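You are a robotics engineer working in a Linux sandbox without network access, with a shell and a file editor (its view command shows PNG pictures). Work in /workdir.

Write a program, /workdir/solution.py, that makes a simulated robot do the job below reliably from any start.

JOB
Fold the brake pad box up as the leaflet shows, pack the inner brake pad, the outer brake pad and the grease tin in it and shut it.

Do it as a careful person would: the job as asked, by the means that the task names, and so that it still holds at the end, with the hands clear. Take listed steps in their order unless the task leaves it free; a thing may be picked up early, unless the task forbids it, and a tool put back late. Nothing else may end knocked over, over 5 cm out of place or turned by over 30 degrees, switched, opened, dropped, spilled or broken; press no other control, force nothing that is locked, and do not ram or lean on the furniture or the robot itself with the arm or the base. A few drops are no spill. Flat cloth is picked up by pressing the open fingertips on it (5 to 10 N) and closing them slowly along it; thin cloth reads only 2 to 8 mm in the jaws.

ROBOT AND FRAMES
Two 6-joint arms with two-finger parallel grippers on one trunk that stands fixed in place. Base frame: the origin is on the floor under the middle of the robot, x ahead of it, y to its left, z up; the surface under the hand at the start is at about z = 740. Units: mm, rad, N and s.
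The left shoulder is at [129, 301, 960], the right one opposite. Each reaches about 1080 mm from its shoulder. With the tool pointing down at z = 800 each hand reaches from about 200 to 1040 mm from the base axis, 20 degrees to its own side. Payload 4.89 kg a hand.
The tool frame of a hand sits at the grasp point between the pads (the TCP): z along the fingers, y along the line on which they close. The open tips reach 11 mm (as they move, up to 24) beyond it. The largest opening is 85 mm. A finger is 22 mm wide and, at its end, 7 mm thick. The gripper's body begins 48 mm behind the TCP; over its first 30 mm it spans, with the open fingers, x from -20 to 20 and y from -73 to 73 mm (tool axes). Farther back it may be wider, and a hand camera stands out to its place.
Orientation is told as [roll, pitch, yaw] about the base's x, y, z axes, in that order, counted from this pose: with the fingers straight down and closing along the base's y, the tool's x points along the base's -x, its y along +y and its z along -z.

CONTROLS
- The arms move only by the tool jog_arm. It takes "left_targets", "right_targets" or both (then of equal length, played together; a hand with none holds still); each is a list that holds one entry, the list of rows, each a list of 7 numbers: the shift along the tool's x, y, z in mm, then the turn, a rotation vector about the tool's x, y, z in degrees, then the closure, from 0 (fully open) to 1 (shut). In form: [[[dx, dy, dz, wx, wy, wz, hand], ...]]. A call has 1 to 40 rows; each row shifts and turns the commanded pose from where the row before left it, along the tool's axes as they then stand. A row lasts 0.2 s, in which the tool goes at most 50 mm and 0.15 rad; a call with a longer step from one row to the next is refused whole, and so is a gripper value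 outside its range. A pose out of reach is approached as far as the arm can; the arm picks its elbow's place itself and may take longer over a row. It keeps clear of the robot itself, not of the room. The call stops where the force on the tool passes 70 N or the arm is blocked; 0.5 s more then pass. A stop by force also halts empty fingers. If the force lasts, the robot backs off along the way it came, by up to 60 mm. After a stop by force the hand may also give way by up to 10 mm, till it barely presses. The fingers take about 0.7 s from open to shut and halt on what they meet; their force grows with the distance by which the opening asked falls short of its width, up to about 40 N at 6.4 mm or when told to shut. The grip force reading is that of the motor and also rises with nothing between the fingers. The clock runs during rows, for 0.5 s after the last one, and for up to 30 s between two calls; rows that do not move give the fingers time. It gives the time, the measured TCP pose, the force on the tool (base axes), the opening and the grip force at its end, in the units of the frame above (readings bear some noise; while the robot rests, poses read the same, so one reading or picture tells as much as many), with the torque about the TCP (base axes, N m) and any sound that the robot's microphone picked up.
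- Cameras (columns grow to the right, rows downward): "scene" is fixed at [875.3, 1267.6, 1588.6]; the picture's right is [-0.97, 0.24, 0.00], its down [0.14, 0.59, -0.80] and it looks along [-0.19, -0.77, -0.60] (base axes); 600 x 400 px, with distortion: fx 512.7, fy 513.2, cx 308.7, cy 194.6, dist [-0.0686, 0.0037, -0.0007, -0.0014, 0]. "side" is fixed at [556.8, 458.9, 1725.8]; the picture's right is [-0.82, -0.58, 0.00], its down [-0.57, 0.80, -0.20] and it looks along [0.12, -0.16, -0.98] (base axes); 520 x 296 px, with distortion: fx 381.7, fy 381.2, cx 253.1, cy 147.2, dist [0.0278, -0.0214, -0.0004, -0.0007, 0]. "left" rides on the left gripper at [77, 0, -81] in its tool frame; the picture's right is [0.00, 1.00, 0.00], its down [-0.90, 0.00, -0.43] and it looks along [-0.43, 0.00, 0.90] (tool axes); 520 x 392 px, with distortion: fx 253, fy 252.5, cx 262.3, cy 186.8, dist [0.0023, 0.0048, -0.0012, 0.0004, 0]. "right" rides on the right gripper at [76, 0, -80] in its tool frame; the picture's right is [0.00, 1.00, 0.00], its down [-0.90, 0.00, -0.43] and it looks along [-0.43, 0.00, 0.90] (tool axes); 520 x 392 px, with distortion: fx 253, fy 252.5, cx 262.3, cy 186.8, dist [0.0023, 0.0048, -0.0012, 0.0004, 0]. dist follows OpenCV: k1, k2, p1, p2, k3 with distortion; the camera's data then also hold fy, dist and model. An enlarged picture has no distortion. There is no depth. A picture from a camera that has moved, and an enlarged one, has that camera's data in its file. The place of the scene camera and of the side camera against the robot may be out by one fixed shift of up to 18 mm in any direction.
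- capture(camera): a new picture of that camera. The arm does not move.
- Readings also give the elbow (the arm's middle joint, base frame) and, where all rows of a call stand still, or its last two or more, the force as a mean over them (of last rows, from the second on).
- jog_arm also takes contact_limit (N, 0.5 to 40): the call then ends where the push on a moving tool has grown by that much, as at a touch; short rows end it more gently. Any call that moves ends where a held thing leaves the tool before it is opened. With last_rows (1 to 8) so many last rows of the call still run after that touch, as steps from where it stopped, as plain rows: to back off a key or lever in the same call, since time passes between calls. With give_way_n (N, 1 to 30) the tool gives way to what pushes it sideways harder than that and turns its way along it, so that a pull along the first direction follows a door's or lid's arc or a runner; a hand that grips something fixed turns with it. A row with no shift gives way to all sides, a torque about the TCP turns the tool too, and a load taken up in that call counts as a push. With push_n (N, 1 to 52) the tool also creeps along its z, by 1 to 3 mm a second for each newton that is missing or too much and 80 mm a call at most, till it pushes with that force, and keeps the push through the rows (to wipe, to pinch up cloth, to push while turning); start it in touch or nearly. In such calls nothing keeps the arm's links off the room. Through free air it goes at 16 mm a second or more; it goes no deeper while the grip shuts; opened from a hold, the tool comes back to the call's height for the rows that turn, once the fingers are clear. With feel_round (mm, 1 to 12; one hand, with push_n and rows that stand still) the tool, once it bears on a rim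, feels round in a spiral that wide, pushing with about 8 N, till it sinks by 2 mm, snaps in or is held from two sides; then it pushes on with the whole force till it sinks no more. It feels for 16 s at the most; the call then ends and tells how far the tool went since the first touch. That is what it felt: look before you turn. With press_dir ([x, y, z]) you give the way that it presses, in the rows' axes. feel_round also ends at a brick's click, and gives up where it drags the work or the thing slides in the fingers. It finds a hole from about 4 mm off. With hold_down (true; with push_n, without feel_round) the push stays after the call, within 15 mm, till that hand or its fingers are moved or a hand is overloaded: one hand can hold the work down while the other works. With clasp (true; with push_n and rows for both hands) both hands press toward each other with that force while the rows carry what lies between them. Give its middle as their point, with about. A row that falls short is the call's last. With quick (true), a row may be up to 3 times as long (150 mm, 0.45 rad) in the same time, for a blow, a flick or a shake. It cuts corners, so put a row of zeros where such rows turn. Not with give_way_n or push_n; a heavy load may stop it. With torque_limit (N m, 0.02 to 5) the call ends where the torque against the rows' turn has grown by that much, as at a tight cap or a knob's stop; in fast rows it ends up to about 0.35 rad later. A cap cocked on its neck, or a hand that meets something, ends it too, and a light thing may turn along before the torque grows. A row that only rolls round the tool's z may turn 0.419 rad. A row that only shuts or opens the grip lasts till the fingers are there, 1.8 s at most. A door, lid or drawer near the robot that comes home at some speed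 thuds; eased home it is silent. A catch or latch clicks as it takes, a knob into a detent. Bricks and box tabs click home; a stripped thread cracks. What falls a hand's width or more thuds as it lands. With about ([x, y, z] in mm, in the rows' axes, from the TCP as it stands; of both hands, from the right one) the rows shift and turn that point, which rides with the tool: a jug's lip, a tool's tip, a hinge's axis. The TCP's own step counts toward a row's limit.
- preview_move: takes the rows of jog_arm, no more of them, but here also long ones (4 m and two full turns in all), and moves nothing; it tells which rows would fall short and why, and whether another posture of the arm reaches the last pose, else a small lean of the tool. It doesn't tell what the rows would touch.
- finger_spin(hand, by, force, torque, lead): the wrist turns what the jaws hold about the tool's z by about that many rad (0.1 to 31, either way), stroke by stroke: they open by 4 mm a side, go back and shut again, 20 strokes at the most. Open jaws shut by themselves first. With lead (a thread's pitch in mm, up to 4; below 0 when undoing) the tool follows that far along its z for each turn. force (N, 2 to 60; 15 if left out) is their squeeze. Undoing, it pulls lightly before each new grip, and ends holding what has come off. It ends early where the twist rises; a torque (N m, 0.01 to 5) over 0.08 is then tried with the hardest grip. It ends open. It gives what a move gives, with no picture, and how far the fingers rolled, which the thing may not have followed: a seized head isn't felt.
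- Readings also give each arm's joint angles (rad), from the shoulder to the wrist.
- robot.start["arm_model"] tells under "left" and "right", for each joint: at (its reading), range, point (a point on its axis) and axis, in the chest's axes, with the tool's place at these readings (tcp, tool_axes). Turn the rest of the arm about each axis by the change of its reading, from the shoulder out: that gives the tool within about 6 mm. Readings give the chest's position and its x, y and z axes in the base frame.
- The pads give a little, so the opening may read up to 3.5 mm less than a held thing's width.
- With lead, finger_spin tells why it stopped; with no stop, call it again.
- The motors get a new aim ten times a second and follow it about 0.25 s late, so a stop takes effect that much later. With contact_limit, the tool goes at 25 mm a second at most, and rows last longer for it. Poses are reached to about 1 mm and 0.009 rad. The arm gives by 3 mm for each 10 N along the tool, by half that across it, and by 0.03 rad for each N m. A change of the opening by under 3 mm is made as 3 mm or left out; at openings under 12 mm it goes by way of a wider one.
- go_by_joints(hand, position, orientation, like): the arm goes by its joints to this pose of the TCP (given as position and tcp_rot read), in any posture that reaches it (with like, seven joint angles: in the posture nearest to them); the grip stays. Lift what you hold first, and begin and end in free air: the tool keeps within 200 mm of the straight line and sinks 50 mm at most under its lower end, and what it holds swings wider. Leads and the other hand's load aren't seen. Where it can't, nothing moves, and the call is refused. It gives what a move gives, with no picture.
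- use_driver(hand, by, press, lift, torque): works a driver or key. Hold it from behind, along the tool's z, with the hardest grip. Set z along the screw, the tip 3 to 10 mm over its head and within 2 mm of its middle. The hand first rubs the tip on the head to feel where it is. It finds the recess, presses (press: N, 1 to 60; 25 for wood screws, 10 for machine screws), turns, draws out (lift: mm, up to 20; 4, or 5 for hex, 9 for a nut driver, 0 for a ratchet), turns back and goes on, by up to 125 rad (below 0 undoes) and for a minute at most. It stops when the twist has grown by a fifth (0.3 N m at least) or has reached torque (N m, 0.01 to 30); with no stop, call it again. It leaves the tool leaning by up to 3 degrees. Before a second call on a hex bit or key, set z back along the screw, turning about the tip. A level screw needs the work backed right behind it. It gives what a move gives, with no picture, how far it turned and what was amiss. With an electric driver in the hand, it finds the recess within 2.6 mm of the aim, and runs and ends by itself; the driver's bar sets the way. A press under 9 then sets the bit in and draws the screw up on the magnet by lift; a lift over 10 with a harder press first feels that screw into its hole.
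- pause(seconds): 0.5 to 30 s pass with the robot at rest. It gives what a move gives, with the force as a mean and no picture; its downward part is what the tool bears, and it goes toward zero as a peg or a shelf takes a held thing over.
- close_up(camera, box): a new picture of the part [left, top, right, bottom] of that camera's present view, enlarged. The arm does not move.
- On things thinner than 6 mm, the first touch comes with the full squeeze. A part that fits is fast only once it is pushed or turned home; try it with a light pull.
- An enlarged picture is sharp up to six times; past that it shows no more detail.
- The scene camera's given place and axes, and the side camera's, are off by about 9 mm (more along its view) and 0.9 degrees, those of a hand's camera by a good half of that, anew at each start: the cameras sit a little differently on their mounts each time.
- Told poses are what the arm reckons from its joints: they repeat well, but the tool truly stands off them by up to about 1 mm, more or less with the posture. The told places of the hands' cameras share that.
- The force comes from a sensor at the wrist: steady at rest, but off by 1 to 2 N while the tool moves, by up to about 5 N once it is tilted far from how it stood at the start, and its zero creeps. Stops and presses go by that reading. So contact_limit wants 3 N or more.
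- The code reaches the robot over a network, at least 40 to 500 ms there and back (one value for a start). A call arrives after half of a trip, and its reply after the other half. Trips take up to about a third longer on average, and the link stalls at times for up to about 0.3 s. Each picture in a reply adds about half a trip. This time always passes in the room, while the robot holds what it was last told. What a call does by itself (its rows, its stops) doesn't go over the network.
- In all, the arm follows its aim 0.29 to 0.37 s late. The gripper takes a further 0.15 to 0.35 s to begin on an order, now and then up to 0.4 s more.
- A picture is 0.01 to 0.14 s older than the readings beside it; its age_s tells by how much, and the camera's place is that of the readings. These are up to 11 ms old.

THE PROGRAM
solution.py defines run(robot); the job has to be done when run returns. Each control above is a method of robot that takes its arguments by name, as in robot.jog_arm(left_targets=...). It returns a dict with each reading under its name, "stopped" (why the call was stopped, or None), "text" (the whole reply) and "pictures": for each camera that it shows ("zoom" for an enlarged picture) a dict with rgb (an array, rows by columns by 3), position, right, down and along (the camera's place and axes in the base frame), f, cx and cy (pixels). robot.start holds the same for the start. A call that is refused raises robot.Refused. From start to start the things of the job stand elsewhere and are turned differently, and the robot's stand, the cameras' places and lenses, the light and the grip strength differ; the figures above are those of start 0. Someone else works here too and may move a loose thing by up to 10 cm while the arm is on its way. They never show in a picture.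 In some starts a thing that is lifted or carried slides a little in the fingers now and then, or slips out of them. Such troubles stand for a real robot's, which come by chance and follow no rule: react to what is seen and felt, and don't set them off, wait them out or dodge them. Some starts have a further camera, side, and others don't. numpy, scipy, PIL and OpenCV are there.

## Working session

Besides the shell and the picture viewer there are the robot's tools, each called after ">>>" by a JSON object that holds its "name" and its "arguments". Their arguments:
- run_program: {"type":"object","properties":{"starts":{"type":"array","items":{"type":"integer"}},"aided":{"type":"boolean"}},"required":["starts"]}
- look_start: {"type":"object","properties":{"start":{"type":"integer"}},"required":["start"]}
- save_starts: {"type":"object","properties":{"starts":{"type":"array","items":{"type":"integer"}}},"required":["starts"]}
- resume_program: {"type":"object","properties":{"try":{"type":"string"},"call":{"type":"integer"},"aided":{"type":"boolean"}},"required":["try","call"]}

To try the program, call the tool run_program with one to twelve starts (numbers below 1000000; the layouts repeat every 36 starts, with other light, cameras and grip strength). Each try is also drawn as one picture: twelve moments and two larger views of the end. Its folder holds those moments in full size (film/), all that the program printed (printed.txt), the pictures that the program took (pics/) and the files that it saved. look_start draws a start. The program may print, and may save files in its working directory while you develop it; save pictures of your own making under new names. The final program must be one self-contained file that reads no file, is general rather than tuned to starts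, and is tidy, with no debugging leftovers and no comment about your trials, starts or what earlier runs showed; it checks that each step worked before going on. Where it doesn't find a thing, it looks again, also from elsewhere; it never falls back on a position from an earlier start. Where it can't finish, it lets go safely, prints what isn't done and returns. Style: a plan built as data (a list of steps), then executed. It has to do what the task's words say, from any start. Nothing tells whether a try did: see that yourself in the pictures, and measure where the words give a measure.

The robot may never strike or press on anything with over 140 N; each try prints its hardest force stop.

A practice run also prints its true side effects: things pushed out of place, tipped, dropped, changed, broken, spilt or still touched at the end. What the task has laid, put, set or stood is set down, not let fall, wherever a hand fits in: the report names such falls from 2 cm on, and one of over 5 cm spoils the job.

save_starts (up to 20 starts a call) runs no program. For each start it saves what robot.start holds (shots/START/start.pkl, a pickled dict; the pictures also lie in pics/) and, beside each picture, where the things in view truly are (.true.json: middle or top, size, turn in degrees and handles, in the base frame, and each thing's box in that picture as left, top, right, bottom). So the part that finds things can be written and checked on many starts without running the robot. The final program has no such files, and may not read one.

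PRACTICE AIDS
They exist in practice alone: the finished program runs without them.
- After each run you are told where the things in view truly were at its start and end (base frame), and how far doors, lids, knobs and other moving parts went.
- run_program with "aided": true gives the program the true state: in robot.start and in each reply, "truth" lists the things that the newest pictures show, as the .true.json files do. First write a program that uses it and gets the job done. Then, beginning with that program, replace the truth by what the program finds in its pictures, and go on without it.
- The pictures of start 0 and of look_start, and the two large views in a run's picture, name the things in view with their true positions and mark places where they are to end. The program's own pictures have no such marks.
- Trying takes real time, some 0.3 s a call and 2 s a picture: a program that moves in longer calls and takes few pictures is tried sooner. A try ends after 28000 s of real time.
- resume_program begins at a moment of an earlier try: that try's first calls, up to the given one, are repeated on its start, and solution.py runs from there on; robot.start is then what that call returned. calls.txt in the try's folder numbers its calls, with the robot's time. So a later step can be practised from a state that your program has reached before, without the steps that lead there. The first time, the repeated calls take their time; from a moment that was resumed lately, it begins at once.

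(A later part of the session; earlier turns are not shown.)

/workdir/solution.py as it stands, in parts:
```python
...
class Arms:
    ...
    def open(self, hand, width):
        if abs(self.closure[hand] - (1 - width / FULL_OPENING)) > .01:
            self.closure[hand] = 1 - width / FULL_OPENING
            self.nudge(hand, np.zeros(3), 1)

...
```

View /workdir/tmp/s227.png

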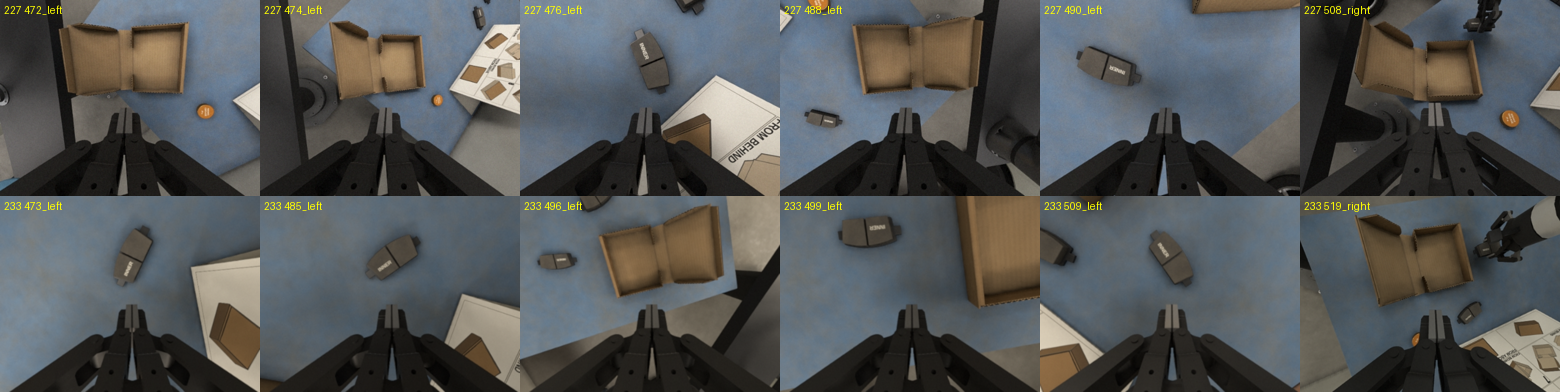

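>>> {"name": "run_program", "arguments": {"starts": [236,237,238,239,240,241,242,243,244,245,246,247]}}

```text
start 236: the program ran to its end; ended at 1380 s after 552 calls; force stops 0; side effects: none; picture: runs/114_start236/film.png
truly, at the start (base frame, mm): brake pad box middle [605.0, 321.0, 741.0], turned -78.0 degrees; inner brake pad middle [931.0, 350.0, 749.0], turned -68.0 degrees; brake pad box inside top [607.0, 321.0, 743.0], turned -78.0 degrees; outer brake pad middle [726.0, 108.0, 749.0], turned -31.0 degrees; grease tin middle [649.0, 58.0, 749.0], turned 142.0 degrees; brake pad box left back ear middle [675.0, 451.0, 741.0], turned to 0.0 degrees (shut 90.0, open 0.0); brake pad box left side middle [581.0, 431.0, 741.0], turned to 0.0 degrees (shut 90.0, open 0.0); brake pad box left lid wing middle [768.0, 462.0, 741.0], turned to 0.0 degrees (shut 90.0, open 0.0); brake pad box left front ear middle [486.0, 411.0, 741.0], turned to -0.0 degrees (shut 90.0, open 0.0); brake pad box back wall middle [699.0, 341.0, 741.0], turned to -0.0 degrees (shut 90.0, open 0.0); brake pad box lid middle [787.0, 360.0, 741.0], turned to 0.0 degrees (shut 90.0, open 0.0); brake pad box front wall middle [512.0, 301.0, 741.0], turned to -0.0 degrees (shut 90.0, open 0.0); brake pad box wall top middle [487.0, 295.0, 741.0], turned to -0.0 degrees (shut 90.0, open 0.0); brake pad box inner wall middle [464.0, 290.0, 741.0], turned to 0.0 degrees (shut 90.0, open 0.0); brake pad box lid flap middle [872.0, 378.0, 741.0], turned to 0.0 degrees (shut 90.0, open 0.0); brake pad box right back ear middle [722.0, 230.0, 741.0], turned to 0.0 degrees (shut 90.0, open 0.0)
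truly, at the end (base frame, mm): brake pad box middle [501.0, 141.0, 741.0], turned -75.0 degrees; inner brake pad middle [492.0, 190.0, 752.0], turned 15.0 degrees; brake pad box inside top [503.0, 142.0, 743.0], turned -75.0 degrees; outer brake pad middle [517.0, 95.0, 752.0], turned 14.0 degrees; grease tin middle [505.0, 141.0, 752.0], turned 130.0 degrees; brake pad box left side middle [477.0, 229.0, 763.0], turned to 91.3 degrees (shut 90.0, open 0.0); brake pad box left lid wing middle [483.0, 225.0, 765.0], turned to 95.3 degrees (shut 90.0, open 0.0); brake pad box left front ear middle [416.0, 184.0, 762.0], turned to 89.6 degrees (shut 90.0, open 0.0); brake pad box left back ear middle [552.0, 224.0, 762.0], turned to 89.4 degrees (shut 90.0, open 0.0)
truly, parts that move: brake pad box left back ear turns from 90 (shut) to 0 (open) degrees: 0 at the start, -78.9 to 156.7 on the way, 89.4 at the end; brake pad box left side turns from 90 (shut) to 0 (open) degrees: 0 at the start, 0 to 161.1 on the way, 91.3 at the end; brake pad box left lid wing turns from 90 (shut) to 0 (open) degrees: 0 at the start, 0 to 172 on the way, 95.3 at the end; brake pad box left front ear turns from 90 (shut) to 0 (open) degrees: -0 at the start, -78.9 to 156 on the way, 89.6 at the end; brake pad box back wall turns from 90 (shut) to 0 (open) degrees: -0 at the start, -0.3 to 90.6 on the way, 87.2 at the end; brake pad box lid turns from 90 (shut) to 0 (open) degrees: 0 at the start, -0.2 to 95.1 on the way, 95.1 at the end; brake pad box front wall turns from 90 (shut) to 0 (open) degrees: -0 at the start, -0.1 to 90.7 on the way, 89.3 at the end; brake pad box wall top turns from 90 (shut) to 0 (open) degrees: -0 at the start, -0 to 98.8 on the way, 88.4 at the end
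pack the inner brake pad: stopped in row 6 (left hand): the force on the tool changed by as much as was asked; the commanded pose now lies on the row's line, as far along as the tool got
The box is folded, packed and shut.

start 237: the program ran to its end; ended at 1550 s after 540 calls; force stops 0; side effects: none; picture: runs/114_start237/film.png
truly, at the start (base frame, mm): brake pad box middle [781.0, 398.0, 741.0], turned -20.0 degrees; inner brake pad middle [1004.0, 342.0, 749.0], turned -13.0 degrees; brake pad box inside top [782.0, 399.0, 743.0], turned -20.0 degrees; outer brake pad middle [782.0, 158.0, 749.0], turned 161.0 degrees; grease tin middle [591.0, -3.0, 749.0], turned 23.0 degrees; brake pad box left front ear middle [641.0, 346.0, 741.0], turned to -0.0 degrees (shut 90.0, open 0.0); brake pad box left side middle [675.0, 437.0, 741.0], turned to 0.0 degrees (shut 90.0, open 0.0); box leaflet middle [891.0, 6.0, 873.0], turned -135.0 degrees; brake pad box left back ear middle [709.0, 526.0, 741.0], turned to 0.0 degrees (shut 90.0, open 0.0); brake pad box front wall middle [748.0, 308.0, 741.0], turned to -0.0 degrees (shut 90.0, open 0.0); brake pad box wall top middle [739.0, 285.0, 741.0], turned to -0.0 degrees (shut 90.0, open 0.0); brake pad box inner wall middle [730.0, 262.0, 741.0], turned to 0.0 degrees (shut 90.0, open 0.0)
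truly, at the end (base frame, mm): brake pad box middle [604.0, 146.0, 741.0], turned -25.0 degrees; inner brake pad middle [558.0, 166.0, 752.0], turned 65.0 degrees; brake pad box inside top [605.0, 148.0, 743.0], turned -25.0 degrees; outer brake pad middle [648.0, 126.0, 752.0], turned -114.0 degrees; grease tin middle [600.0, 144.0, 752.0], turned 28.0 degrees; brake pad box left back ear middle [573.0, 239.0, 762.0], turned to 89.4 degrees (shut 90.0, open 0.0)
truly, parts that move: brake pad box left front ear turns from 90 (shut) to 0 (open) degrees: -0 at the start, -77.8 to 156.9 on the way, 89.6 at the end; brake pad box left side turns from 90 (shut) to 0 (open) degrees: 0 at the start, 0 to 160.4 on the way, 91.4 at the end; brake pad box left back ear turns from 90 (shut) to 0 (open) degrees: 0 at the start, -77.8 to 157.2 on the way, 89.4 at the end; brake pad box front wall turns from 90 (shut) to 0 (open) degrees: -0 at the start, -0.1 to 90.7 on the way, 89.3 at the end; brake pad box wall top turns from 90 (shut) to 0 (open) degrees: -0 at the start, -0 to 99 on the way, 88.2 at the end; brake pad box inner wall turns from 90 (shut) to 0 (open) degrees: 0 at the start, 0 to 102.4 on the way, 90.9 at the end; brake pad box right side turns from 90 (shut) to 0 (open) degrees: 0 at the start, 0 to 161.1 on the way, 90.9 at the end; brake pad box back wall turns from 90 (shut) to 0 (open) degrees: -0 at the start, -0.3 to 90.6 on the way, 87.1 at the end
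pack the grease tin: stopped in row 6 (left hand): the force on the tool changed by as much as was asked; the commanded pose now lies on the row's line, as far along as the tool got
The box is folded, packed and shut.

start 238: the program ran to its end; ended at 1373 s after 499 calls; force stops 0; side effects: none; picture: runs/114_start238/film.png
truly, at the start (base frame, mm): brake pad box middle [742.0, -148.0, 741.0], turned 107.0 degrees; inner brake pad middle [949.0, -303.0, 749.0], turned 90.0 degrees; brake pad box inside top [740.0, -148.0, 743.0], turned 107.0 degrees; outer brake pad middle [660.0, -350.0, 749.0], turned -53.0 degrees; grease tin middle [517.0, -377.0, 749.0], turned 151.0 degrees; brake pad box right back ear middle [618.0, -67.0, 741.0], turned to 0.0 degrees (shut 90.0, open 0.0); box leaflet middle [766.0, -532.0, 873.0], turned 180.0 degrees; brake pad box right lid wing middle [531.0, -103.0, 741.0], turned to 0.0 degrees (shut 90.0, open 0.0); brake pad box right side middle [709.0, -39.0, 741.0], turned to 0.0 degrees (shut 90.0, open 0.0); brake pad box left lid wing middle [590.0, -300.0, 741.0], turned to 0.0 degrees (shut 90.0, open 0.0); brake pad box lid flap middle [481.0, -225.0, 741.0], turned to 0.0 degrees (shut 90.0, open 0.0); brake pad box right front ear middle [803.0, -11.0, 741.0], turned to -0.0 degrees (shut 90.0, open 0.0); brake pad box back wall middle [650.0, -175.0, 741.0], turned to -0.0 degrees (shut 90.0, open 0.0); brake pad box lid middle [563.0, -201.0, 741.0], turned to 0.0 degrees (shut 90.0, open 0.0); brake pad box left back ear middle [683.0, -283.0, 741.0], turned to 0.0 degrees (shut 90.0, open 0.0)
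truly, at the end (base frame, mm): brake pad box middle [617.0, -118.0, 741.0], turned 109.0 degrees; inner brake pad middle [630.0, -162.0, 752.0], turned 20.0 degrees; brake pad box inside top [616.0, -118.0, 743.0], turned 109.0 degrees; outer brake pad middle [597.0, -74.0, 752.0], turned 19.0 degrees; grease tin middle [614.0, -117.0, 752.0], turned 140.0 degrees; brake pad box left back ear middle [572.0, -204.0, 762.0], turned to 89.4 degrees (shut 90.0, open 0.0); brake pad box back wall middle [546.0, -142.0, 763.0], turned to 87.2 degrees (shut 90.0, open 0.0)
truly, parts that move: brake pad box right back ear turns from 90 (shut) to 0 (open) degrees: 0 at the start, -78.9 to 156.6 on the way, 89.4 at the end; brake pad box right lid wing turns from 90 (shut) to 0 (open) degrees: 0 at the start, 0 to 172 on the way, 94.5 at the end; brake pad box right side turns from 90 (shut) to 0 (open) degrees: 0 at the start, 0 to 160.9 on the way, 91.3 at the end; brake pad box left lid wing turns from 90 (shut) to 0 (open) degrees: 0 at the start, 0 to 172 on the way, 96.3 at the end; brake pad box lid flap turns from 90 (shut) to 0 (open) degrees: 0 at the start, 0 to 93.9 on the way, 85.1 at the end; brake pad box right front ear turns from 90 (shut) to 0 (open) degrees: -0 at the start, -78.9 to 157.1 on the way, 89.6 at the end; brake pad box back wall turns from 90 (shut) to 0 (open) degrees: -0 at the start, -0.3 to 90.6 on the way, 87.2 at the end; brake pad box lid turns from 90 (shut) to 0 (open) degrees: 0 at the start, -0.2 to 94.4 on the way, 94.4 at the end
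pack the inner brake pad: the inner brake pad isn't in the jaws
The box is folded, packed and shut.

start 239: the program ran to its end; ended at 1480 s after 500 calls; force stops 0; side effects: none; picture: runs/114_start239/film.png
truly, at the start (base frame, mm): brake pad box middle [624.0, -117.0, 741.0], turned 91.0 degrees; inner brake pad middle [1053.0, -308.0, 749.0], turned -116.0 degrees; brake pad box inside top [622.0, -117.0, 743.0], turned 91.0 degrees; outer brake pad middle [889.0, -267.0, 749.0], turned -6.0 degrees; grease tin middle [752.0, -313.0, 749.0], turned -32.0 degrees; box leaflet middle [718.0, -519.0, 873.0], turned -178.0 degrees; brake pad box right side middle [622.0, -4.0, 741.0], turned to 0.0 degrees (shut 90.0, open 0.0); brake pad box right front ear middle [720.0, -3.0, 741.0], turned to -0.0 degrees (shut 90.0, open 0.0); brake pad box right back ear middle [527.0, -6.0, 741.0], turned to 0.0 degrees (shut 90.0, open 0.0); brake pad box left back ear middle [531.0, -231.0, 741.0], turned to 0.0 degrees (shut 90.0, open 0.0); brake pad box left side middle [626.0, -230.0, 741.0], turned to 0.0 degrees (shut 90.0, open 0.0); brake pad box left lid wing middle [437.0, -223.0, 741.0], turned to 0.0 degrees (shut 90.0, open 0.0); brake pad box front wall middle [720.0, -116.0, 741.0], turned to -0.0 degrees (shut 90.0, open 0.0); brake pad box wall top middle [745.0, -115.0, 741.0], turned to -0.0 degrees (shut 90.0, open 0.0); brake pad box back wall middle [528.0, -119.0, 741.0], turned to -0.0 degrees (shut 90.0, open 0.0); brake pad box inner wall middle [769.0, -115.0, 741.0], turned to 0.0 degrees (shut 90.0, open 0.0)
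truly, at the end (base frame, mm): brake pad box middle [604.0, -110.0, 741.0], turned 103.0 degrees; inner brake pad middle [612.0, -159.0, 752.0], turned -165.0 degrees; brake pad box inside top [603.0, -110.0, 743.0], turned 103.0 degrees; outer brake pad middle [589.0, -65.0, 752.0], turned 13.0 degrees; grease tin middle [600.0, -111.0, 752.0], turned -19.0 degrees; brake pad box left back ear middle [551.0, -191.0, 762.0], turned to 89.4 degrees (shut 90.0, open 0.0); brake pad box back wall middle [531.0, -127.0, 763.0], turned to 87.2 degrees (shut 90.0, open 0.0); brake pad box left lid wing middle [619.0, -195.0, 765.0], turned to 93.0 degrees (shut 90.0, open 0.0)
truly, parts that move: brake pad box right side turns from 90 (shut) to 0 (open) degrees: 0 at the start, 0 to 160.9 on the way, 91.1 at the end; brake pad box right front ear turns from 90 (shut) to 0 (open) degrees: -0 at the start, -78.9 to 157.8 on the way, 89.6 at the end; brake pad box right back ear turns from 90 (shut) to 0 (open) degrees: 0 at the start, -78.9 to 155.6 on the way, 89.4 at the end; brake pad box left back ear turns from 90 (shut) to 0 (open) degrees: 0 at the start, -78.9 to 157.2 on the way, 89.4 at the end; brake pad box left side turns from 90 (shut) to 0 (open) degrees: 0 at the start, 0 to 161 on the way, 91.2 at the end; brake pad box left lid wing turns from 90 (shut) to 0 (open) degrees: 0 at the start, 0 to 172 on the way, 93 at the end; brake pad box front wall turns from 90 (shut) to 0 (open) degrees: -0 at the start, -0 to 90.6 on the way, 89.3 at the end; brake pad box wall top turns from 90 (shut) to 0 (open) degrees: -0 at the start, -0 to 98.9 on the way, 91.1 at the end
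The box is folded, packed and shut.

start 240: the program ran to its end; ended at 1407 s after 554 calls; force stops 0; side effects: none; picture: runs/114_start240/film.png
truly, at the start (base frame, mm): brake pad box middle [704.0, 319.0, 741.0], turned 108.0 degrees; inner brake pad middle [1034.0, 340.0, 749.0], turned -71.0 degrees; brake pad box inside top [703.0, 318.0, 743.0], turned 108.0 degrees; outer brake pad middle [815.0, 114.0, 749.0], turned 75.0 degrees; grease tin middle [659.0, -2.0, 749.0], turned 148.0 degrees; brake pad box right back ear middle [579.0, 397.0, 741.0], turned to 0.0 degrees (shut 90.0, open 0.0); brake pad box right side middle [670.0, 427.0, 741.0], turned to 0.0 degrees (shut 90.0, open 0.0); brake pad box right lid wing middle [493.0, 360.0, 741.0], turned to 0.0 degrees (shut 90.0, open 0.0); brake pad box back wall middle [613.0, 290.0, 741.0], turned to -0.0 degrees (shut 90.0, open 0.0); brake pad box lid middle [527.0, 262.0, 741.0], turned to 0.0 degrees (shut 90.0, open 0.0); brake pad box right front ear middle [763.0, 456.0, 741.0], turned to -0.0 degrees (shut 90.0, open 0.0); brake pad box front wall middle [796.0, 348.0, 741.0], turned to -0.0 degrees (shut 90.0, open 0.0); brake pad box lid flap middle [445.0, 236.0, 741.0], turned to 0.0 degrees (shut 90.0, open 0.0); brake pad box left back ear middle [648.0, 182.0, 741.0], turned to 0.0 degrees (shut 90.0, open 0.0); brake pad box wall top middle [819.0, 356.0, 741.0], turned to -0.0 degrees (shut 90.0, open 0.0); brake pad box left lid wing middle [556.0, 163.0, 741.0], turned to 0.0 degrees (shut 90.0, open 0.0)
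truly, at the end (base frame, mm): brake pad box middle [625.0, 166.0, 741.0], turned 116.0 degrees; inner brake pad middle [643.0, 120.0, 752.0], turned -154.0 degrees; brake pad box inside top [623.0, 165.0, 743.0], turned 116.0 degrees; outer brake pad middle [598.0, 207.0, 752.0], turned 28.0 degrees; grease tin middle [624.0, 165.0, 752.0], turned 145.0 degrees; brake pad box right side middle [584.0, 248.0, 763.0], turned to 91.0 degrees (shut 90.0, open 0.0); brake pad box right lid wing middle [582.0, 241.0, 766.0], turned to 94.3 degrees (shut 90.0, open 0.0)
truly, parts that move: brake pad box right back ear turns from 90 (shut) to 0 (open) degrees: 0 at the start, -78.9 to 156.8 on the way, 89.4 at the end; brake pad box right side turns from 90 (shut) to 0 (open) degrees: 0 at the start, 0 to 160.8 on the way, 91 at the end; brake pad box right lid wing turns from 90 (shut) to 0 (open) degrees: 0 at the start, 0 to 172 on the way, 94.3 at the end; brake pad box back wall turns from 90 (shut) to 0 (open) degrees: -0 at the start, -0.3 to 90.6 on the way, 87.2 at the end; brake pad box lid turns from 90 (shut) to 0 (open) degrees: 0 at the start, -0.2 to 94.8 on the way, 94.8 at the end; brake pad box right front ear turns from 90 (shut) to 0 (open) degrees: -0 at the start, -78.9 to 157.7 on the way, 89.6 at the end; brake pad box front wall turns from 90 (shut) to 0 (open) degrees: -0 at the start, -0.1 to 90.6 on the way, 89.3 at the end; brake pad box lid flap turns from 90 (shut) to 0 (open) degrees: 0 at the start, 0 to 95.6 on the way, 84.7 at the end
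pack the grease tin: the grease tin isn't in the jaws
The box is folded, packed and shut.

start 241: the program ran to its end; ended at 1319 s after 549 calls; force stops 0; side effects: none; picture: runs/114_start241/film.png
truly, at the start (base frame, mm): brake pad box middle [754.0, 424.0, 741.0], turned -28.0 degrees; inner brake pad middle [984.0, 352.0, 749.0], turned -4.0 degrees; brake pad box inside top [755.0, 426.0, 743.0], turned -28.0 degrees; outer brake pad middle [600.0, 75.0, 749.0], turned 126.0 degrees; grease tin middle [654.0, 136.0, 749.0], turned 137.0 degrees; brake pad box left side middle [654.0, 477.0, 741.0], turned to 0.0 degrees (shut 90.0, open 0.0); brake pad box left front ear middle [609.0, 391.0, 741.0], turned to -0.0 degrees (shut 90.0, open 0.0); brake pad box left back ear middle [699.0, 561.0, 741.0], turned to 0.0 degrees (shut 90.0, open 0.0); brake pad box left lid wing middle [751.0, 640.0, 741.0], turned to 0.0 degrees (shut 90.0, open 0.0); brake pad box front wall middle [709.0, 340.0, 741.0], turned to -0.0 degrees (shut 90.0, open 0.0); brake pad box wall top middle [698.0, 318.0, 741.0], turned to -0.0 degrees (shut 90.0, open 0.0); brake pad box inner wall middle [686.0, 296.0, 741.0], turned to 0.0 degrees (shut 90.0, open 0.0); brake pad box back wall middle [799.0, 509.0, 741.0], turned to -0.0 degrees (shut 90.0, open 0.0)
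truly, at the end (base frame, mm): brake pad box middle [596.0, 153.0, 741.0], turned -30.0 degrees; inner brake pad middle [556.0, 183.0, 752.0], turned 60.0 degrees; brake pad box inside top [597.0, 155.0, 743.0], turned -30.0 degrees; outer brake pad middle [641.0, 135.0, 752.0], turned 60.0 degrees; grease tin middle [598.0, 157.0, 752.0], turned 138.0 degrees; brake pad box left back ear middle [573.0, 248.0, 763.0], turned to 89.4 degrees (shut 90.0, open 0.0); brake pad box left lid wing middle [524.0, 200.0, 766.0], turned to 94.8 degrees (shut 90.0, open 0.0); brake pad box left side middle [517.0, 199.0, 763.0], turned to 90.6 degrees (shut 90.0, open 0.0)
truly, parts that move: brake pad box left side turns from 90 (shut) to 0 (open) degrees: 0 at the start, 0 to 160.7 on the way, 90.6 at the end; brake pad box left front ear turns from 90 (shut) to 0 (open) degrees: -0 at the start, -78.8 to 155.7 on the way, 89.6 at the end; brake pad box left back ear turns from 90 (shut) to 0 (open) degrees: 0 at the start, -78.7 to 154.9 on the way, 89.4 at the end; brake pad box left lid wing turns from 90 (shut) to 0 (open) degrees: 0 at the start, 0 to 172 on the way, 94.8 at the end; brake pad box front wall turns from 90 (shut) to 0 (open) degrees: -0 at the start, -0.1 to 90.7 on the way, 89.3 at the end; brake pad box wall top turns from 90 (shut) to 0 (open) degrees: -0 at the start, -0 to 98.7 on the way, 89.1 at the end; brake pad box inner wall turns from 90 (shut) to 0 (open) degrees: 0 at the start, 0 to 98.8 on the way, 89.9 at the end; brake pad box back wall turns from 90 (shut) to 0 (open) degrees: -0 at the start, -0.3 to 90.6 on the way, 87.2 at the end
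The box is folded, packed and shut.

start 242: the program ran to its end; ended at 1377 s after 531 calls; force stops 0; side effects: none; picture: runs/114_start242/film.png
truly, at the start (base frame, mm): brake pad box middle [746.0, 282.0, 741.0], turned 99.0 degrees; inner brake pad middle [1027.0, 551.0, 749.0], turned 131.0 degrees; brake pad box inside top [744.0, 281.0, 743.0], turned 99.0 degrees; outer brake pad middle [829.0, 107.0, 749.0], turned 28.0 degrees; grease tin middle [680.0, 33.0, 749.0], turned 133.0 degrees; brake pad box right lid wing middle [543.0, 353.0, 741.0], turned to 0.0 degrees (shut 90.0, open 0.0); brake pad box right back ear middle [634.0, 378.0, 741.0], turned to 0.0 degrees (shut 90.0, open 0.0); brake pad box lid middle [562.0, 252.0, 741.0], turned to 0.0 degrees (shut 90.0, open 0.0); brake pad box left lid wing middle [576.0, 149.0, 741.0], turned to 0.0 degrees (shut 90.0, open 0.0); brake pad box lid flap middle [477.0, 238.0, 741.0], turned to 0.0 degrees (shut 90.0, open 0.0); brake pad box back wall middle [652.0, 266.0, 741.0], turned to -0.0 degrees (shut 90.0, open 0.0); brake pad box left back ear middle [670.0, 155.0, 741.0], turned to 0.0 degrees (shut 90.0, open 0.0); brake pad box right side middle [728.0, 393.0, 741.0], turned to 0.0 degrees (shut 90.0, open 0.0); brake pad box left side middle [764.0, 170.0, 741.0], turned to 0.0 degrees (shut 90.0, open 0.0); brake pad box right front ear middle [824.0, 409.0, 741.0], turned to -0.0 degrees (shut 90.0, open 0.0)
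truly, at the end (base frame, mm): brake pad box middle [500.0, 140.0, 741.0], turned 96.0 degrees; inner brake pad middle [505.0, 90.0, 752.0], turned -174.0 degrees; brake pad box inside top [499.0, 140.0, 743.0], turned 96.0 degrees; outer brake pad middle [495.0, 187.0, 752.0], turned 5.0 degrees; grease tin middle [498.0, 140.0, 752.0], turned 139.0 degrees; brake pad box right side middle [491.0, 230.0, 763.0], turned to 91.5 degrees (shut 90.0, open 0.0); brake pad box right lid wing middle [486.0, 225.0, 765.0], turned to 94.4 degrees (shut 90.0, open 0.0); brake pad box right back ear middle [423.0, 198.0, 762.0], turned to 89.4 degrees (shut 90.0, open 0.0)
truly, parts that move: brake pad box right lid wing turns from 90 (shut) to 0 (open) degrees: 0 at the start, 0 to 172 on the way, 94.4 at the end; brake pad box right back ear turns from 90 (shut) to 0 (open) degrees: 0 at the start, -78.9 to 157.9 on the way, 89.4 at the end; brake pad box lid turns from 90 (shut) to 0 (open) degrees: 0 at the start, -0.2 to 95.3 on the way, 95.3 at the end; brake pad box left lid wing turns from 90 (shut) to 0 (open) degrees: 0 at the start, 0 to 172 on the way, 94.1 at the end; brake pad box lid flap turns from 90 (shut) to 0 (open) degrees: 0 at the start, 0 to 91.6 on the way, 84.2 at the end; brake pad box back wall turns from 90 (shut) to 0 (open) degrees: -0 at the start, -0.3 to 90.6 on the way, 87.3 at the end; brake pad box left back ear turns from 90 (shut) to 0 (open) degrees: 0 at the start, -78.9 to 157.4 on the way, 89.4 at the end; brake pad box right side turns from 90 (shut) to 0 (open) degrees: 0 at the start, 0 to 161.1 on the way, 91.5 at the end
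The box is folded, packed and shut.

start 243: the program ran to its end; ended at 1351 s after 567 calls; force stops 0; side effects: none; picture: runs/114_start243/film.png
truly, at the start (base frame, mm): brake pad box middle [755.0, -44.0, 741.0], turned 86.0 degrees; inner brake pad middle [983.0, -278.0, 749.0], turned -15.0 degrees; brake pad box inside top [753.0, -44.0, 743.0], turned 86.0 degrees; outer brake pad middle [766.0, -277.0, 749.0], turned -176.0 degrees; grease tin middle [515.0, -255.0, 749.0], turned 160.0 degrees; brake pad box right lid wing middle [573.0, 71.0, 741.0], turned to 0.0 degrees (shut 90.0, open 0.0); brake pad box right back ear middle [667.0, 75.0, 741.0], turned to 0.0 degrees (shut 90.0, open 0.0); brake pad box lid middle [569.0, -32.0, 741.0], turned to 0.0 degrees (shut 90.0, open 0.0); brake pad box lid flap middle [483.0, -27.0, 741.0], turned to 0.0 degrees (shut 90.0, open 0.0); brake pad box back wall middle [660.0, -38.0, 741.0], turned to -0.0 degrees (shut 90.0, open 0.0); box leaflet middle [811.0, -445.0, 873.0], turned 177.0 degrees; brake pad box right side middle [762.0, 69.0, 741.0], turned to 0.0 degrees (shut 90.0, open 0.0); brake pad box left lid wing middle [560.0, -135.0, 741.0], turned to 0.0 degrees (shut 90.0, open 0.0); brake pad box left back ear middle [653.0, -150.0, 741.0], turned to 0.0 degrees (shut 90.0, open 0.0); brake pad box left side middle [748.0, -157.0, 741.0], turned to 0.0 degrees (shut 90.0, open 0.0); brake pad box right front ear middle [860.0, 63.0, 741.0], turned to -0.0 degrees (shut 90.0, open 0.0)
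truly, at the end (base frame, mm): brake pad box middle [590.0, -102.0, 741.0], turned 98.0 degrees; inner brake pad middle [596.0, -150.0, 752.0], turned 9.0 degrees; brake pad box inside top [589.0, -102.0, 743.0], turned 98.0 degrees; outer brake pad middle [580.0, -56.0, 752.0], turned -171.0 degrees; grease tin middle [589.0, -104.0, 752.0], turned 169.0 degrees; brake pad box left back ear middle [530.0, -178.0, 762.0], turned to 89.4 degrees (shut 90.0, open 0.0); brake pad box left lid wing middle [598.0, -188.0, 767.0], turned to 93.9 degrees (shut 90.0, open 0.0); brake pad box left side middle [603.0, -192.0, 763.0], turned to 91.4 degrees (shut 90.0, open 0.0); brake pad box back wall middle [516.0, -113.0, 763.0], turned to 87.2 degrees (shut 90.0, open 0.0)
truly, parts that move: brake pad box right lid wing turns from 90 (shut) to 0 (open) degrees: 0 at the start, 0 to 172 on the way, 94.7 at the end; brake pad box right back ear turns from 90 (shut) to 0 (open) degrees: 0 at the start, -78.9 to 156.4 on the way, 89.4 at the end; brake pad box lid turns from 90 (shut) to 0 (open) degrees: 0 at the start, -0.2 to 94 on the way, 94 at the end; brake pad box lid flap turns from 90 (shut) to 0 (open) degrees: 0 at the start, 0 to 95.5 on the way, 85.5 at the end; brake pad box back wall turns from 90 (shut) to 0 (open) degrees: -0 at the start, -0.3 to 90.6 on the way, 87.2 at the end; brake pad box right side turns from 90 (shut) to 0 (open) degrees: 0 at the start, 0 to 161 on the way, 90.9 at the end; brake pad box left lid wing turns from 90 (shut) to 0 (open) degrees: 0 at the start, 0 to 172 on the way, 93.9 at the end; brake pad box left back ear turns from 90 (shut) to 0 (open) degrees: 0 at the start, -78.9 to 159.4 on the way, 89.4 at the end
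pack the inner brake pad: stopped in row 4 (right hand): the held thing left the tool; the commanded pose is now the measured one
The box is folded, packed and shut.

start 244: the program ran to its end; ended at 1183 s after 470 calls; force stops 0; side effects: none; picture: runs/114_start244/film.png
truly, at the start (base frame, mm): brake pad box middle [753.0, -58.0, 741.0], turned 106.0 degrees; inner brake pad middle [926.0, -255.0, 749.0], turned 8.0 degrees; brake pad box inside top [751.0, -59.0, 743.0], turned 106.0 degrees; outer brake pad middle [762.0, -292.0, 749.0], turned -41.0 degrees; grease tin middle [541.0, -299.0, 749.0], turned -26.0 degrees; brake pad box right back ear middle [630.0, 23.0, 741.0], turned to 0.0 degrees (shut 90.0, open 0.0); brake pad box right lid wing middle [543.0, -13.0, 741.0], turned to 0.0 degrees (shut 90.0, open 0.0); brake pad box right side middle [721.0, 50.0, 741.0], turned to 0.0 degrees (shut 90.0, open 0.0); brake pad box lid middle [574.0, -111.0, 741.0], turned to 0.0 degrees (shut 90.0, open 0.0); brake pad box back wall middle [661.0, -86.0, 741.0], turned to -0.0 degrees (shut 90.0, open 0.0); brake pad box lid flap middle [492.0, -136.0, 741.0], turned to 0.0 degrees (shut 90.0, open 0.0); brake pad box right front ear middle [815.0, 78.0, 741.0], turned to -0.0 degrees (shut 90.0, open 0.0); brake pad box left lid wing middle [601.0, -211.0, 741.0], turned to 0.0 degrees (shut 90.0, open 0.0); box leaflet middle [830.0, -468.0, 873.0], turned -178.0 degrees; brake pad box front wall middle [845.0, -31.0, 741.0], turned to -0.0 degrees (shut 90.0, open 0.0); brake pad box left back ear middle [694.0, -194.0, 741.0], turned to 0.0 degrees (shut 90.0, open 0.0)
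truly, at the end (base frame, mm): brake pad box middle [641.0, -63.0, 741.0], turned 108.0 degrees; inner brake pad middle [655.0, -108.0, 752.0], turned 18.0 degrees; brake pad box inside top [639.0, -63.0, 743.0], turned 108.0 degrees; outer brake pad middle [620.0, -19.0, 752.0], turned 17.0 degrees; grease tin middle [638.0, -66.0, 752.0], turned -39.0 degrees
truly, parts that move: brake pad box right back ear turns from 90 (shut) to 0 (open) degrees: 0 at the start, -78.9 to 155.4 on the way, 89.4 at the end; brake pad box right lid wing turns from 90 (shut) to 0 (open) degrees: 0 at the start, 0 to 172 on the way, 93.8 at the end; brake pad box right side turns from 90 (shut) to 0 (open) degrees: 0 at the start, 0 to 160.9 on the way, 90.5 at the end; brake pad box lid turns from 90 (shut) to 0 (open) degrees: 0 at the start, -0.2 to 94.2 on the way, 94.2 at the end; brake pad box back wall turns from 90 (shut) to 0 (open) degrees: -0 at the start, -0.3 to 90.6 on the way, 87.2 at the end; brake pad box lid flap turns from 90 (shut) to 0 (open) degrees: 0 at the start, 0 to 93.8 on the way, 85.3 at the end; brake pad box right front ear turns from 90 (shut) to 0 (open) degrees: -0 at the start, -78.9 to 156.9 on the way, 89.6 at the end; brake pad box left lid wing turns from 90 (shut) to 0 (open) degrees: 0 at the start, 0 to 172 on the way, 92.9 at the end
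The box is folded, packed and shut.

start 245: the program ran to its end; ended at 1256 s after 511 calls; force stops 0; side effects: none; picture: runs/114_start245/film.png
truly, at the start (base frame, mm): brake pad box middle [645.0, 236.0, 741.0], turned 124.0 degrees; inner brake pad middle [1085.0, 313.0, 749.0], turned -110.0 degrees; brake pad box inside top [643.0, 235.0, 743.0], turned 124.0 degrees; outer brake pad middle [947.0, 267.0, 749.0], turned -83.0 degrees; grease tin middle [838.0, 120.0, 749.0], turned -171.0 degrees; brake pad box left back ear middle [628.0, 89.0, 741.0], turned to 0.0 degrees (shut 90.0, open 0.0); brake pad box left lid wing middle [544.0, 46.0, 741.0], turned to 0.0 degrees (shut 90.0, open 0.0); brake pad box left side middle [707.0, 142.0, 741.0], turned to 0.0 degrees (shut 90.0, open 0.0); box leaflet middle [939.0, -7.0, 873.0], turned -131.0 degrees; brake pad box lid middle [490.0, 133.0, 741.0], turned to 0.0 degrees (shut 90.0, open 0.0); brake pad box back wall middle [565.0, 183.0, 741.0], turned to -0.0 degrees (shut 90.0, open 0.0); brake pad box lid flap middle [418.0, 86.0, 741.0], turned to 0.0 degrees (shut 90.0, open 0.0); brake pad box right front ear middle [664.0, 384.0, 741.0], turned to -0.0 degrees (shut 90.0, open 0.0); brake pad box left front ear middle [789.0, 196.0, 741.0], turned to -0.0 degrees (shut 90.0, open 0.0); brake pad box right side middle [582.0, 330.0, 741.0], turned to 0.0 degrees (shut 90.0, open 0.0); brake pad box right back ear middle [503.0, 278.0, 741.0], turned to 0.0 degrees (shut 90.0, open 0.0)
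truly, at the end (base frame, mm): brake pad box middle [621.0, 192.0, 741.0], turned 123.0 degrees; inner brake pad middle [646.0, 149.0, 752.0], turned -148.0 degrees; brake pad box inside top [619.0, 191.0, 743.0], turned 123.0 degrees; outer brake pad middle [590.0, 231.0, 752.0], turned -147.0 degrees; grease tin middle [620.0, 188.0, 752.0], turned -169.0 degrees; brake pad box right lid wing middle [570.0, 262.0, 767.0], turned to 93.8 degrees (shut 90.0, open 0.0); brake pad box right side middle [571.0, 269.0, 763.0], turned to 90.4 degrees (shut 90.0, open 0.0); brake pad box right back ear middle [525.0, 210.0, 763.0], turned to 89.4 degrees (shut 90.0, open 0.0)
truly, parts that move: brake pad box left back ear turns from 90 (shut) to 0 (open) degrees: 0 at the start, -78.9 to 156.9 on the way, 89.4 at the end; brake pad box left lid wing turns from 90 (shut) to 0 (open) degrees: 0 at the start, 0 to 172 on the way, 92.9 at the end; brake pad box left side turns from 90 (shut) to 0 (open) degrees: 0 at the start, 0 to 161.2 on the way, 91.6 at the end; brake pad box lid turns from 90 (shut) to 0 (open) degrees: 0 at the start, -0.2 to 94.1 on the way, 94.1 at the end; brake pad box back wall turns from 90 (shut) to 0 (open) degrees: -0 at the start, -0.3 to 90.6 on the way, 87.1 at the end; brake pad box lid flap turns from 90 (shut) to 0 (open) degrees: 0 at the start, 0 to 95.6 on the way, 85.4 at the end; brake pad box right front ear turns from 90 (shut) to 0 (open) degrees: -0 at the start, -78.9 to 155.9 on the way, 89.6 at the end; brake pad box left front ear turns from 90 (shut) to 0 (open) degrees: -0 at the start, -78.9 to 157.2 on the way, 89.6 at the end
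pack the outer brake pad: the outer brake pad isn't in the jaws
The box is folded, packed and shut.

start 246: the program ran to its end; ended at 1448 s after 523 calls; force stops 0; side effects: none; picture: runs/114_start246/film.png
truly, at the start (base frame, mm): brake pad box middle [705.0, 416.0, 741.0], turned 119.0 degrees; inner brake pad middle [809.0, 259.0, 749.0], turned 39.0 degrees; brake pad box inside top [703.0, 415.0, 743.0], turned 119.0 degrees; outer brake pad middle [940.0, 405.0, 749.0], turned -139.0 degrees; grease tin middle [734.0, 132.0, 749.0], turned -71.0 degrees; brake pad box right back ear middle [567.0, 468.0, 741.0], turned to 0.0 degrees (shut 90.0, open 0.0); brake pad box right lid wing middle [489.0, 414.0, 741.0], turned to 0.0 degrees (shut 90.0, open 0.0); brake pad box right side middle [649.0, 515.0, 741.0], turned to 0.0 degrees (shut 90.0, open 0.0); brake pad box lid middle [542.0, 325.0, 741.0], turned to 0.0 degrees (shut 90.0, open 0.0); brake pad box back wall middle [621.0, 369.0, 741.0], turned to -0.0 degrees (shut 90.0, open 0.0); brake pad box left lid wing middle [590.0, 234.0, 741.0], turned to 0.0 degrees (shut 90.0, open 0.0); brake pad box lid flap middle [467.0, 283.0, 741.0], turned to 0.0 degrees (shut 90.0, open 0.0); brake pad box right front ear middle [735.0, 562.0, 741.0], turned to -0.0 degrees (shut 90.0, open 0.0); brake pad box left back ear middle [677.0, 271.0, 741.0], turned to 0.0 degrees (shut 90.0, open 0.0); box leaflet middle [927.0, 101.0, 873.0], turned -135.0 degrees; brake pad box front wall middle [788.0, 463.0, 741.0], turned to -0.0 degrees (shut 90.0, open 0.0)
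truly, at the end (base frame, mm): brake pad box middle [624.0, 213.0, 741.0], turned 115.0 degrees; inner brake pad middle [644.0, 168.0, 752.0], turned 25.0 degrees; brake pad box inside top [622.0, 213.0, 743.0], turned 115.0 degrees; outer brake pad middle [598.0, 255.0, 752.0], turned -156.0 degrees; grease tin middle [623.0, 212.0, 752.0], turned -75.0 degrees; brake pad box right lid wing middle [583.0, 289.0, 766.0], turned to 94.6 degrees (shut 90.0, open 0.0); brake pad box right back ear middle [531.0, 244.0, 763.0], turned to 89.4 degrees (shut 90.0, open 0.0); brake pad box right side middle [585.0, 296.0, 763.0], turned to 90.7 degrees (shut 90.0, open 0.0)
truly, parts that move: brake pad box right back ear turns from 90 (shut) to 0 (open) degrees: 0 at the start, -78.9 to 157 on the way, 89.4 at the end; brake pad box right lid wing turns from 90 (shut) to 0 (open) degrees: 0 at the start, 0 to 172 on the way, 94.6 at the end; brake pad box right side turns from 90 (shut) to 0 (open) degrees: 0 at the start, 0 to 161.1 on the way, 90.7 at the end; brake pad box lid turns from 90 (shut) to 0 (open) degrees: 0 at the start, -0.2 to 94.4 on the way, 94.4 at the end; brake pad box back wall turns from 90 (shut) to 0 (open) degrees: -0 at the start, -0.3 to 90.6 on the way, 87.2 at the end; brake pad box left lid wing turns from 90 (shut) to 0 (open) degrees: 0 at the start, 0 to 172 on the way, 94.6 at the end; brake pad box lid flap turns from 90 (shut) to 0 (open) degrees: 0 at the start, 0 to 95.2 on the way, 85.1 at the end; brake pad box right front ear turns from 90 (shut) to 0 (open) degrees: -0 at the start, -78.9 to 156 on the way, 89.6 at the end
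The box is folded, packed and shut.

start 247: the program ran to its end; ended at 1290 s after 515 calls; force stops 0; side effects: none; picture: runs/114_start247/film.png
truly, at the start (base frame, mm): brake pad box middle [713.0, -162.0, 741.0], turned 93.0 degrees; inner brake pad middle [959.0, -322.0, 749.0], turned 149.0 degrees; brake pad box inside top [712.0, -162.0, 743.0], turned 93.0 degrees; outer brake pad middle [774.0, -347.0, 749.0], turned 143.0 degrees; grease tin middle [534.0, -348.0, 749.0], turned -119.0 degrees; brake pad box right back ear middle [612.0, -54.0, 741.0], turned to 0.0 degrees (shut 90.0, open 0.0); box leaflet middle [727.0, -534.0, 873.0], turned 180.0 degrees; brake pad box right side middle [707.0, -49.0, 741.0], turned to 0.0 degrees (shut 90.0, open 0.0); brake pad box right lid wing middle [519.0, -69.0, 741.0], turned to 0.0 degrees (shut 90.0, open 0.0); brake pad box right front ear middle [805.0, -44.0, 741.0], turned to -0.0 degrees (shut 90.0, open 0.0); brake pad box back wall middle [618.0, -167.0, 741.0], turned to -0.0 degrees (shut 90.0, open 0.0); brake pad box lid middle [527.0, -172.0, 741.0], turned to 0.0 degrees (shut 90.0, open 0.0); brake pad box left lid wing middle [530.0, -275.0, 741.0], turned to 0.0 degrees (shut 90.0, open 0.0); brake pad box left back ear middle [624.0, -280.0, 741.0], turned to 0.0 degrees (shut 90.0, open 0.0); brake pad box lid flap middle [442.0, -177.0, 741.0], turned to 0.0 degrees (shut 90.0, open 0.0); brake pad box front wall middle [809.0, -157.0, 741.0], turned to -0.0 degrees (shut 90.0, open 0.0)
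truly, at the end (base frame, mm): brake pad box middle [619.0, -109.0, 741.0], turned 107.0 degrees; inner brake pad middle [631.0, -155.0, 752.0], turned -164.0 degrees; brake pad box inside top [617.0, -110.0, 743.0], turned 107.0 degrees; outer brake pad middle [600.0, -65.0, 752.0], turned -163.0 degrees; grease tin middle [617.0, -111.0, 752.0], turned -131.0 degrees; brake pad box left back ear middle [571.0, -194.0, 763.0], turned to 89.4 degrees (shut 90.0, open 0.0); brake pad box back wall middle [547.0, -132.0, 763.0], turned to 87.1 degrees (shut 90.0, open 0.0)
truly, parts that move: brake pad box right back ear turns from 90 (shut) to 0 (open) degrees: 0 at the start, -78.9 to 155.3 on the way, 89.4 at the end; brake pad box right side turns from 90 (shut) to 0 (open) degrees: 0 at the start, 0 to 161.1 on the way, 91.1 at the end; brake pad box right lid wing turns from 90 (shut) to 0 (open) degrees: 0 at the start, 0 to 172 on the way, 93.1 at the end; brake pad box right front ear turns from 90 (shut) to 0 (open) degrees: -0 at the start, -78.9 to 154.6 on the way, 89.6 at the end; brake pad box back wall turns from 90 (shut) to 0 (open) degrees: -0 at the start, -0.3 to 90.6 on the way, 87.1 at the end; brake pad box lid turns from 90 (shut) to 0 (open) degrees: 0 at the start, -0.2 to 94 on the way, 94 at the end; brake pad box left lid wing turns from 90 (shut) to 0 (open) degrees: 0 at the start, 0 to 172 on the way, 95.6 at the end; brake pad box left back ear turns from 90 (shut) to 0 (open) degrees: 0 at the start, -78.9 to 157.2 on the way, 89.4 at the end
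The box is folded, packed and shut.
```

```bash
cd /workdir; python3 - <<'E'
from PIL import Image, ImageDraw
import glob, numpy as np
W=Image.new('RGB',(4*400,3*260))
for i,s in enumerate(range(236,248)):
    f=sorted(glob.glob(f'runs/114_start{s}/film/*.png'))[-1]
    im=Image.open(f).convert('RGB')
    t=im.crop((180,60,620,346)).resize((400,260),Image.LANCZOS)
    W.paste(t,(i%4*400,i//4*260)); ImageDraw.Draw(W).text((i%4*400+4,i//4*260+4),str(s),fill='yellow')
W.save('tmp/ends114.png')
E
for d in runs/11[234]_start*; do grep -v "^The box is folded" $d/printed.txt | cut -c1-110 | sed "s|^|$(basename $d): |"; done
grep -l "The box is folded, packed and shut" runs/11[234]_start*/printed.txt | wc -l
md5sum solution.py runs/11[234]_start*/solution.py | cut -c1-32 | sort | uniq -c
grep -nE "open\(['\"]|pickle|truth|imwrite|\.save|start [0-9]|trial|debug" solution.py
for s in 236 237; do ls runs/114_start$s/pics | grep png | tail -32 | tr '\n' ' '; echo; done
```

```text
112_start215: shut the lid and tuck in its flap: stopped in row 18 (left hand): the force on the tool changed by as much as 
112_start218: make sure of room for shutting: the grease tin isn't in the jaws
112_start218: pack the outer brake pad: the box isn't seen where it should be
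112_start221: pack the outer brake pad: the outer brake pad isn't in the jaws
113_start227: pack the inner brake pad: stopped in row 10 (left hand): the held thing left the tool; the commanded pose is n
113_start228: pack the inner brake pad: the right hand came down at the wrong height
113_start233: pack the inner brake pad: stopped in row 6 (left hand): the held thing left the tool; the commanded pose is no
114_start236: pack the inner brake pad: stopped in row 6 (left hand): the force on the tool changed by as much as was asked;
114_start237: pack the grease tin: stopped in row 6 (left hand): the force on the tool changed by as much as was asked; the 
114_start238: pack the inner brake pad: the inner brake pad isn't in the jaws
114_start240: pack the grease tin: the grease tin isn't in the jaws
114_start243: pack the inner brake pad: stopped in row 4 (right hand): the held thing left the tool; the commanded pose is n
114_start245: pack the outer brake pad: the outer brake pad isn't in the jaws
36
     37 20ad98752d5cd479961ef840403c8cb3
351_left.png 378_right.png 386_right.png 413_left.png 422_left.png 444_right.png 452_left.png 475_right.png 483_left.png 496_right.png 500_left.png 501_zoom.png 508_left.png 510_left.png 511_zoom.png 513_left.png 514_zoom.png 516_left.png 518_left.png 519_zoom.png 528_right.png 537_right.png 540_right.png 541_zoom.png 551_right.png 559_right.png 564_left.png 573_right.png 581_right.png 585_left.png 594_right.png 606_left.png 
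284_left.png 293_right.png 336_left.png 345_left.png 372_right.png 380_left.png 407_right.png 415_left.png 437_right.png 444_left.png 465_right.png 473_left.png 487_right.png 491_left.png 492_zoom.png 502_left.png 503_zoom.png 512_right.png 521_right.png 524_left.png 525_zoom.png 534_right.png 542_right.png 546_right.png 554_left.png 556_left.png 558_left.png 567_right.png 575_right.png 579_left.png 587_right.png 599_left.png 
```

View /workdir/tmp/ends114.png

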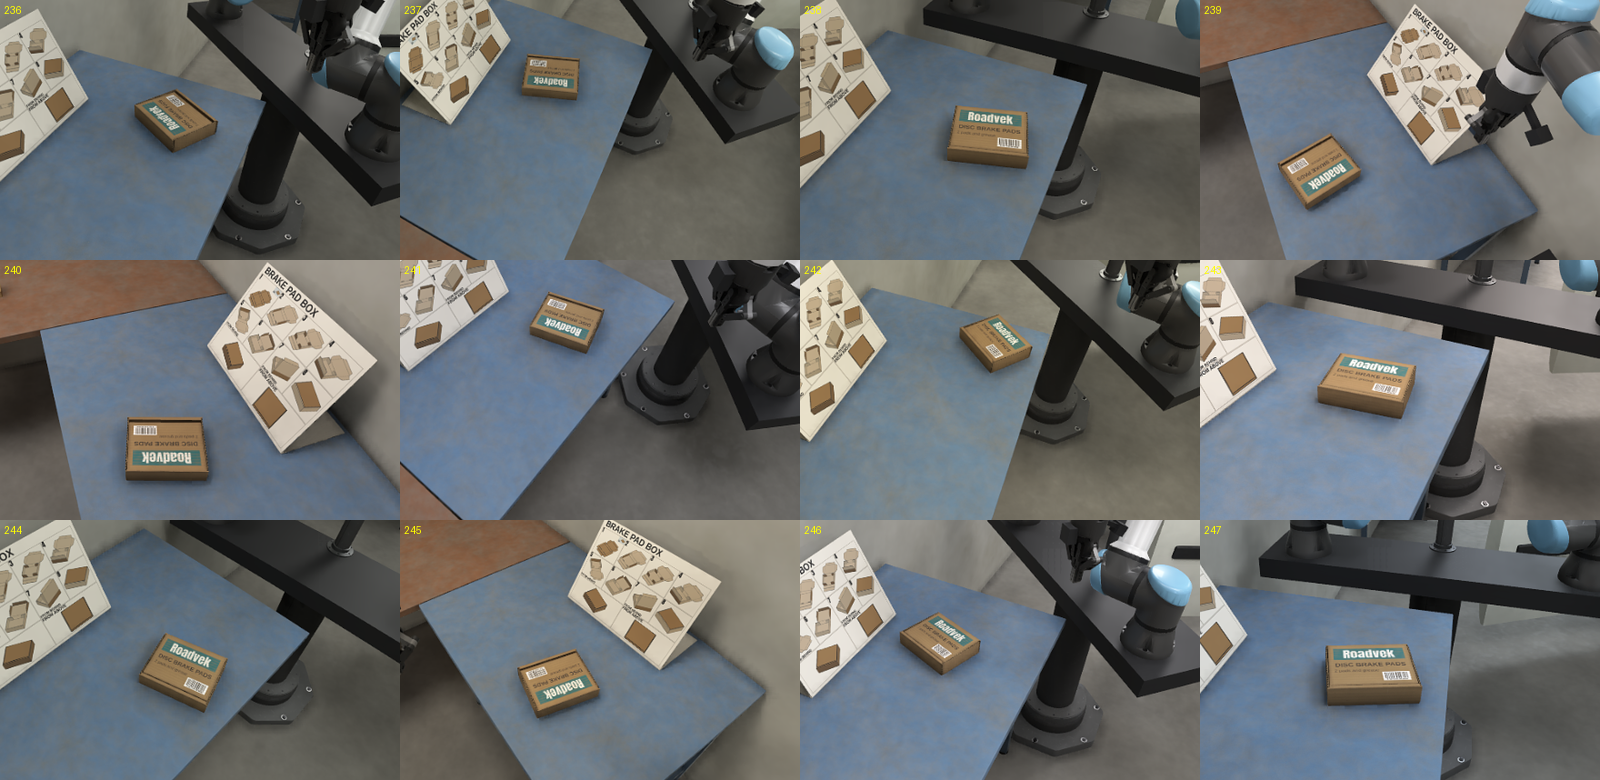

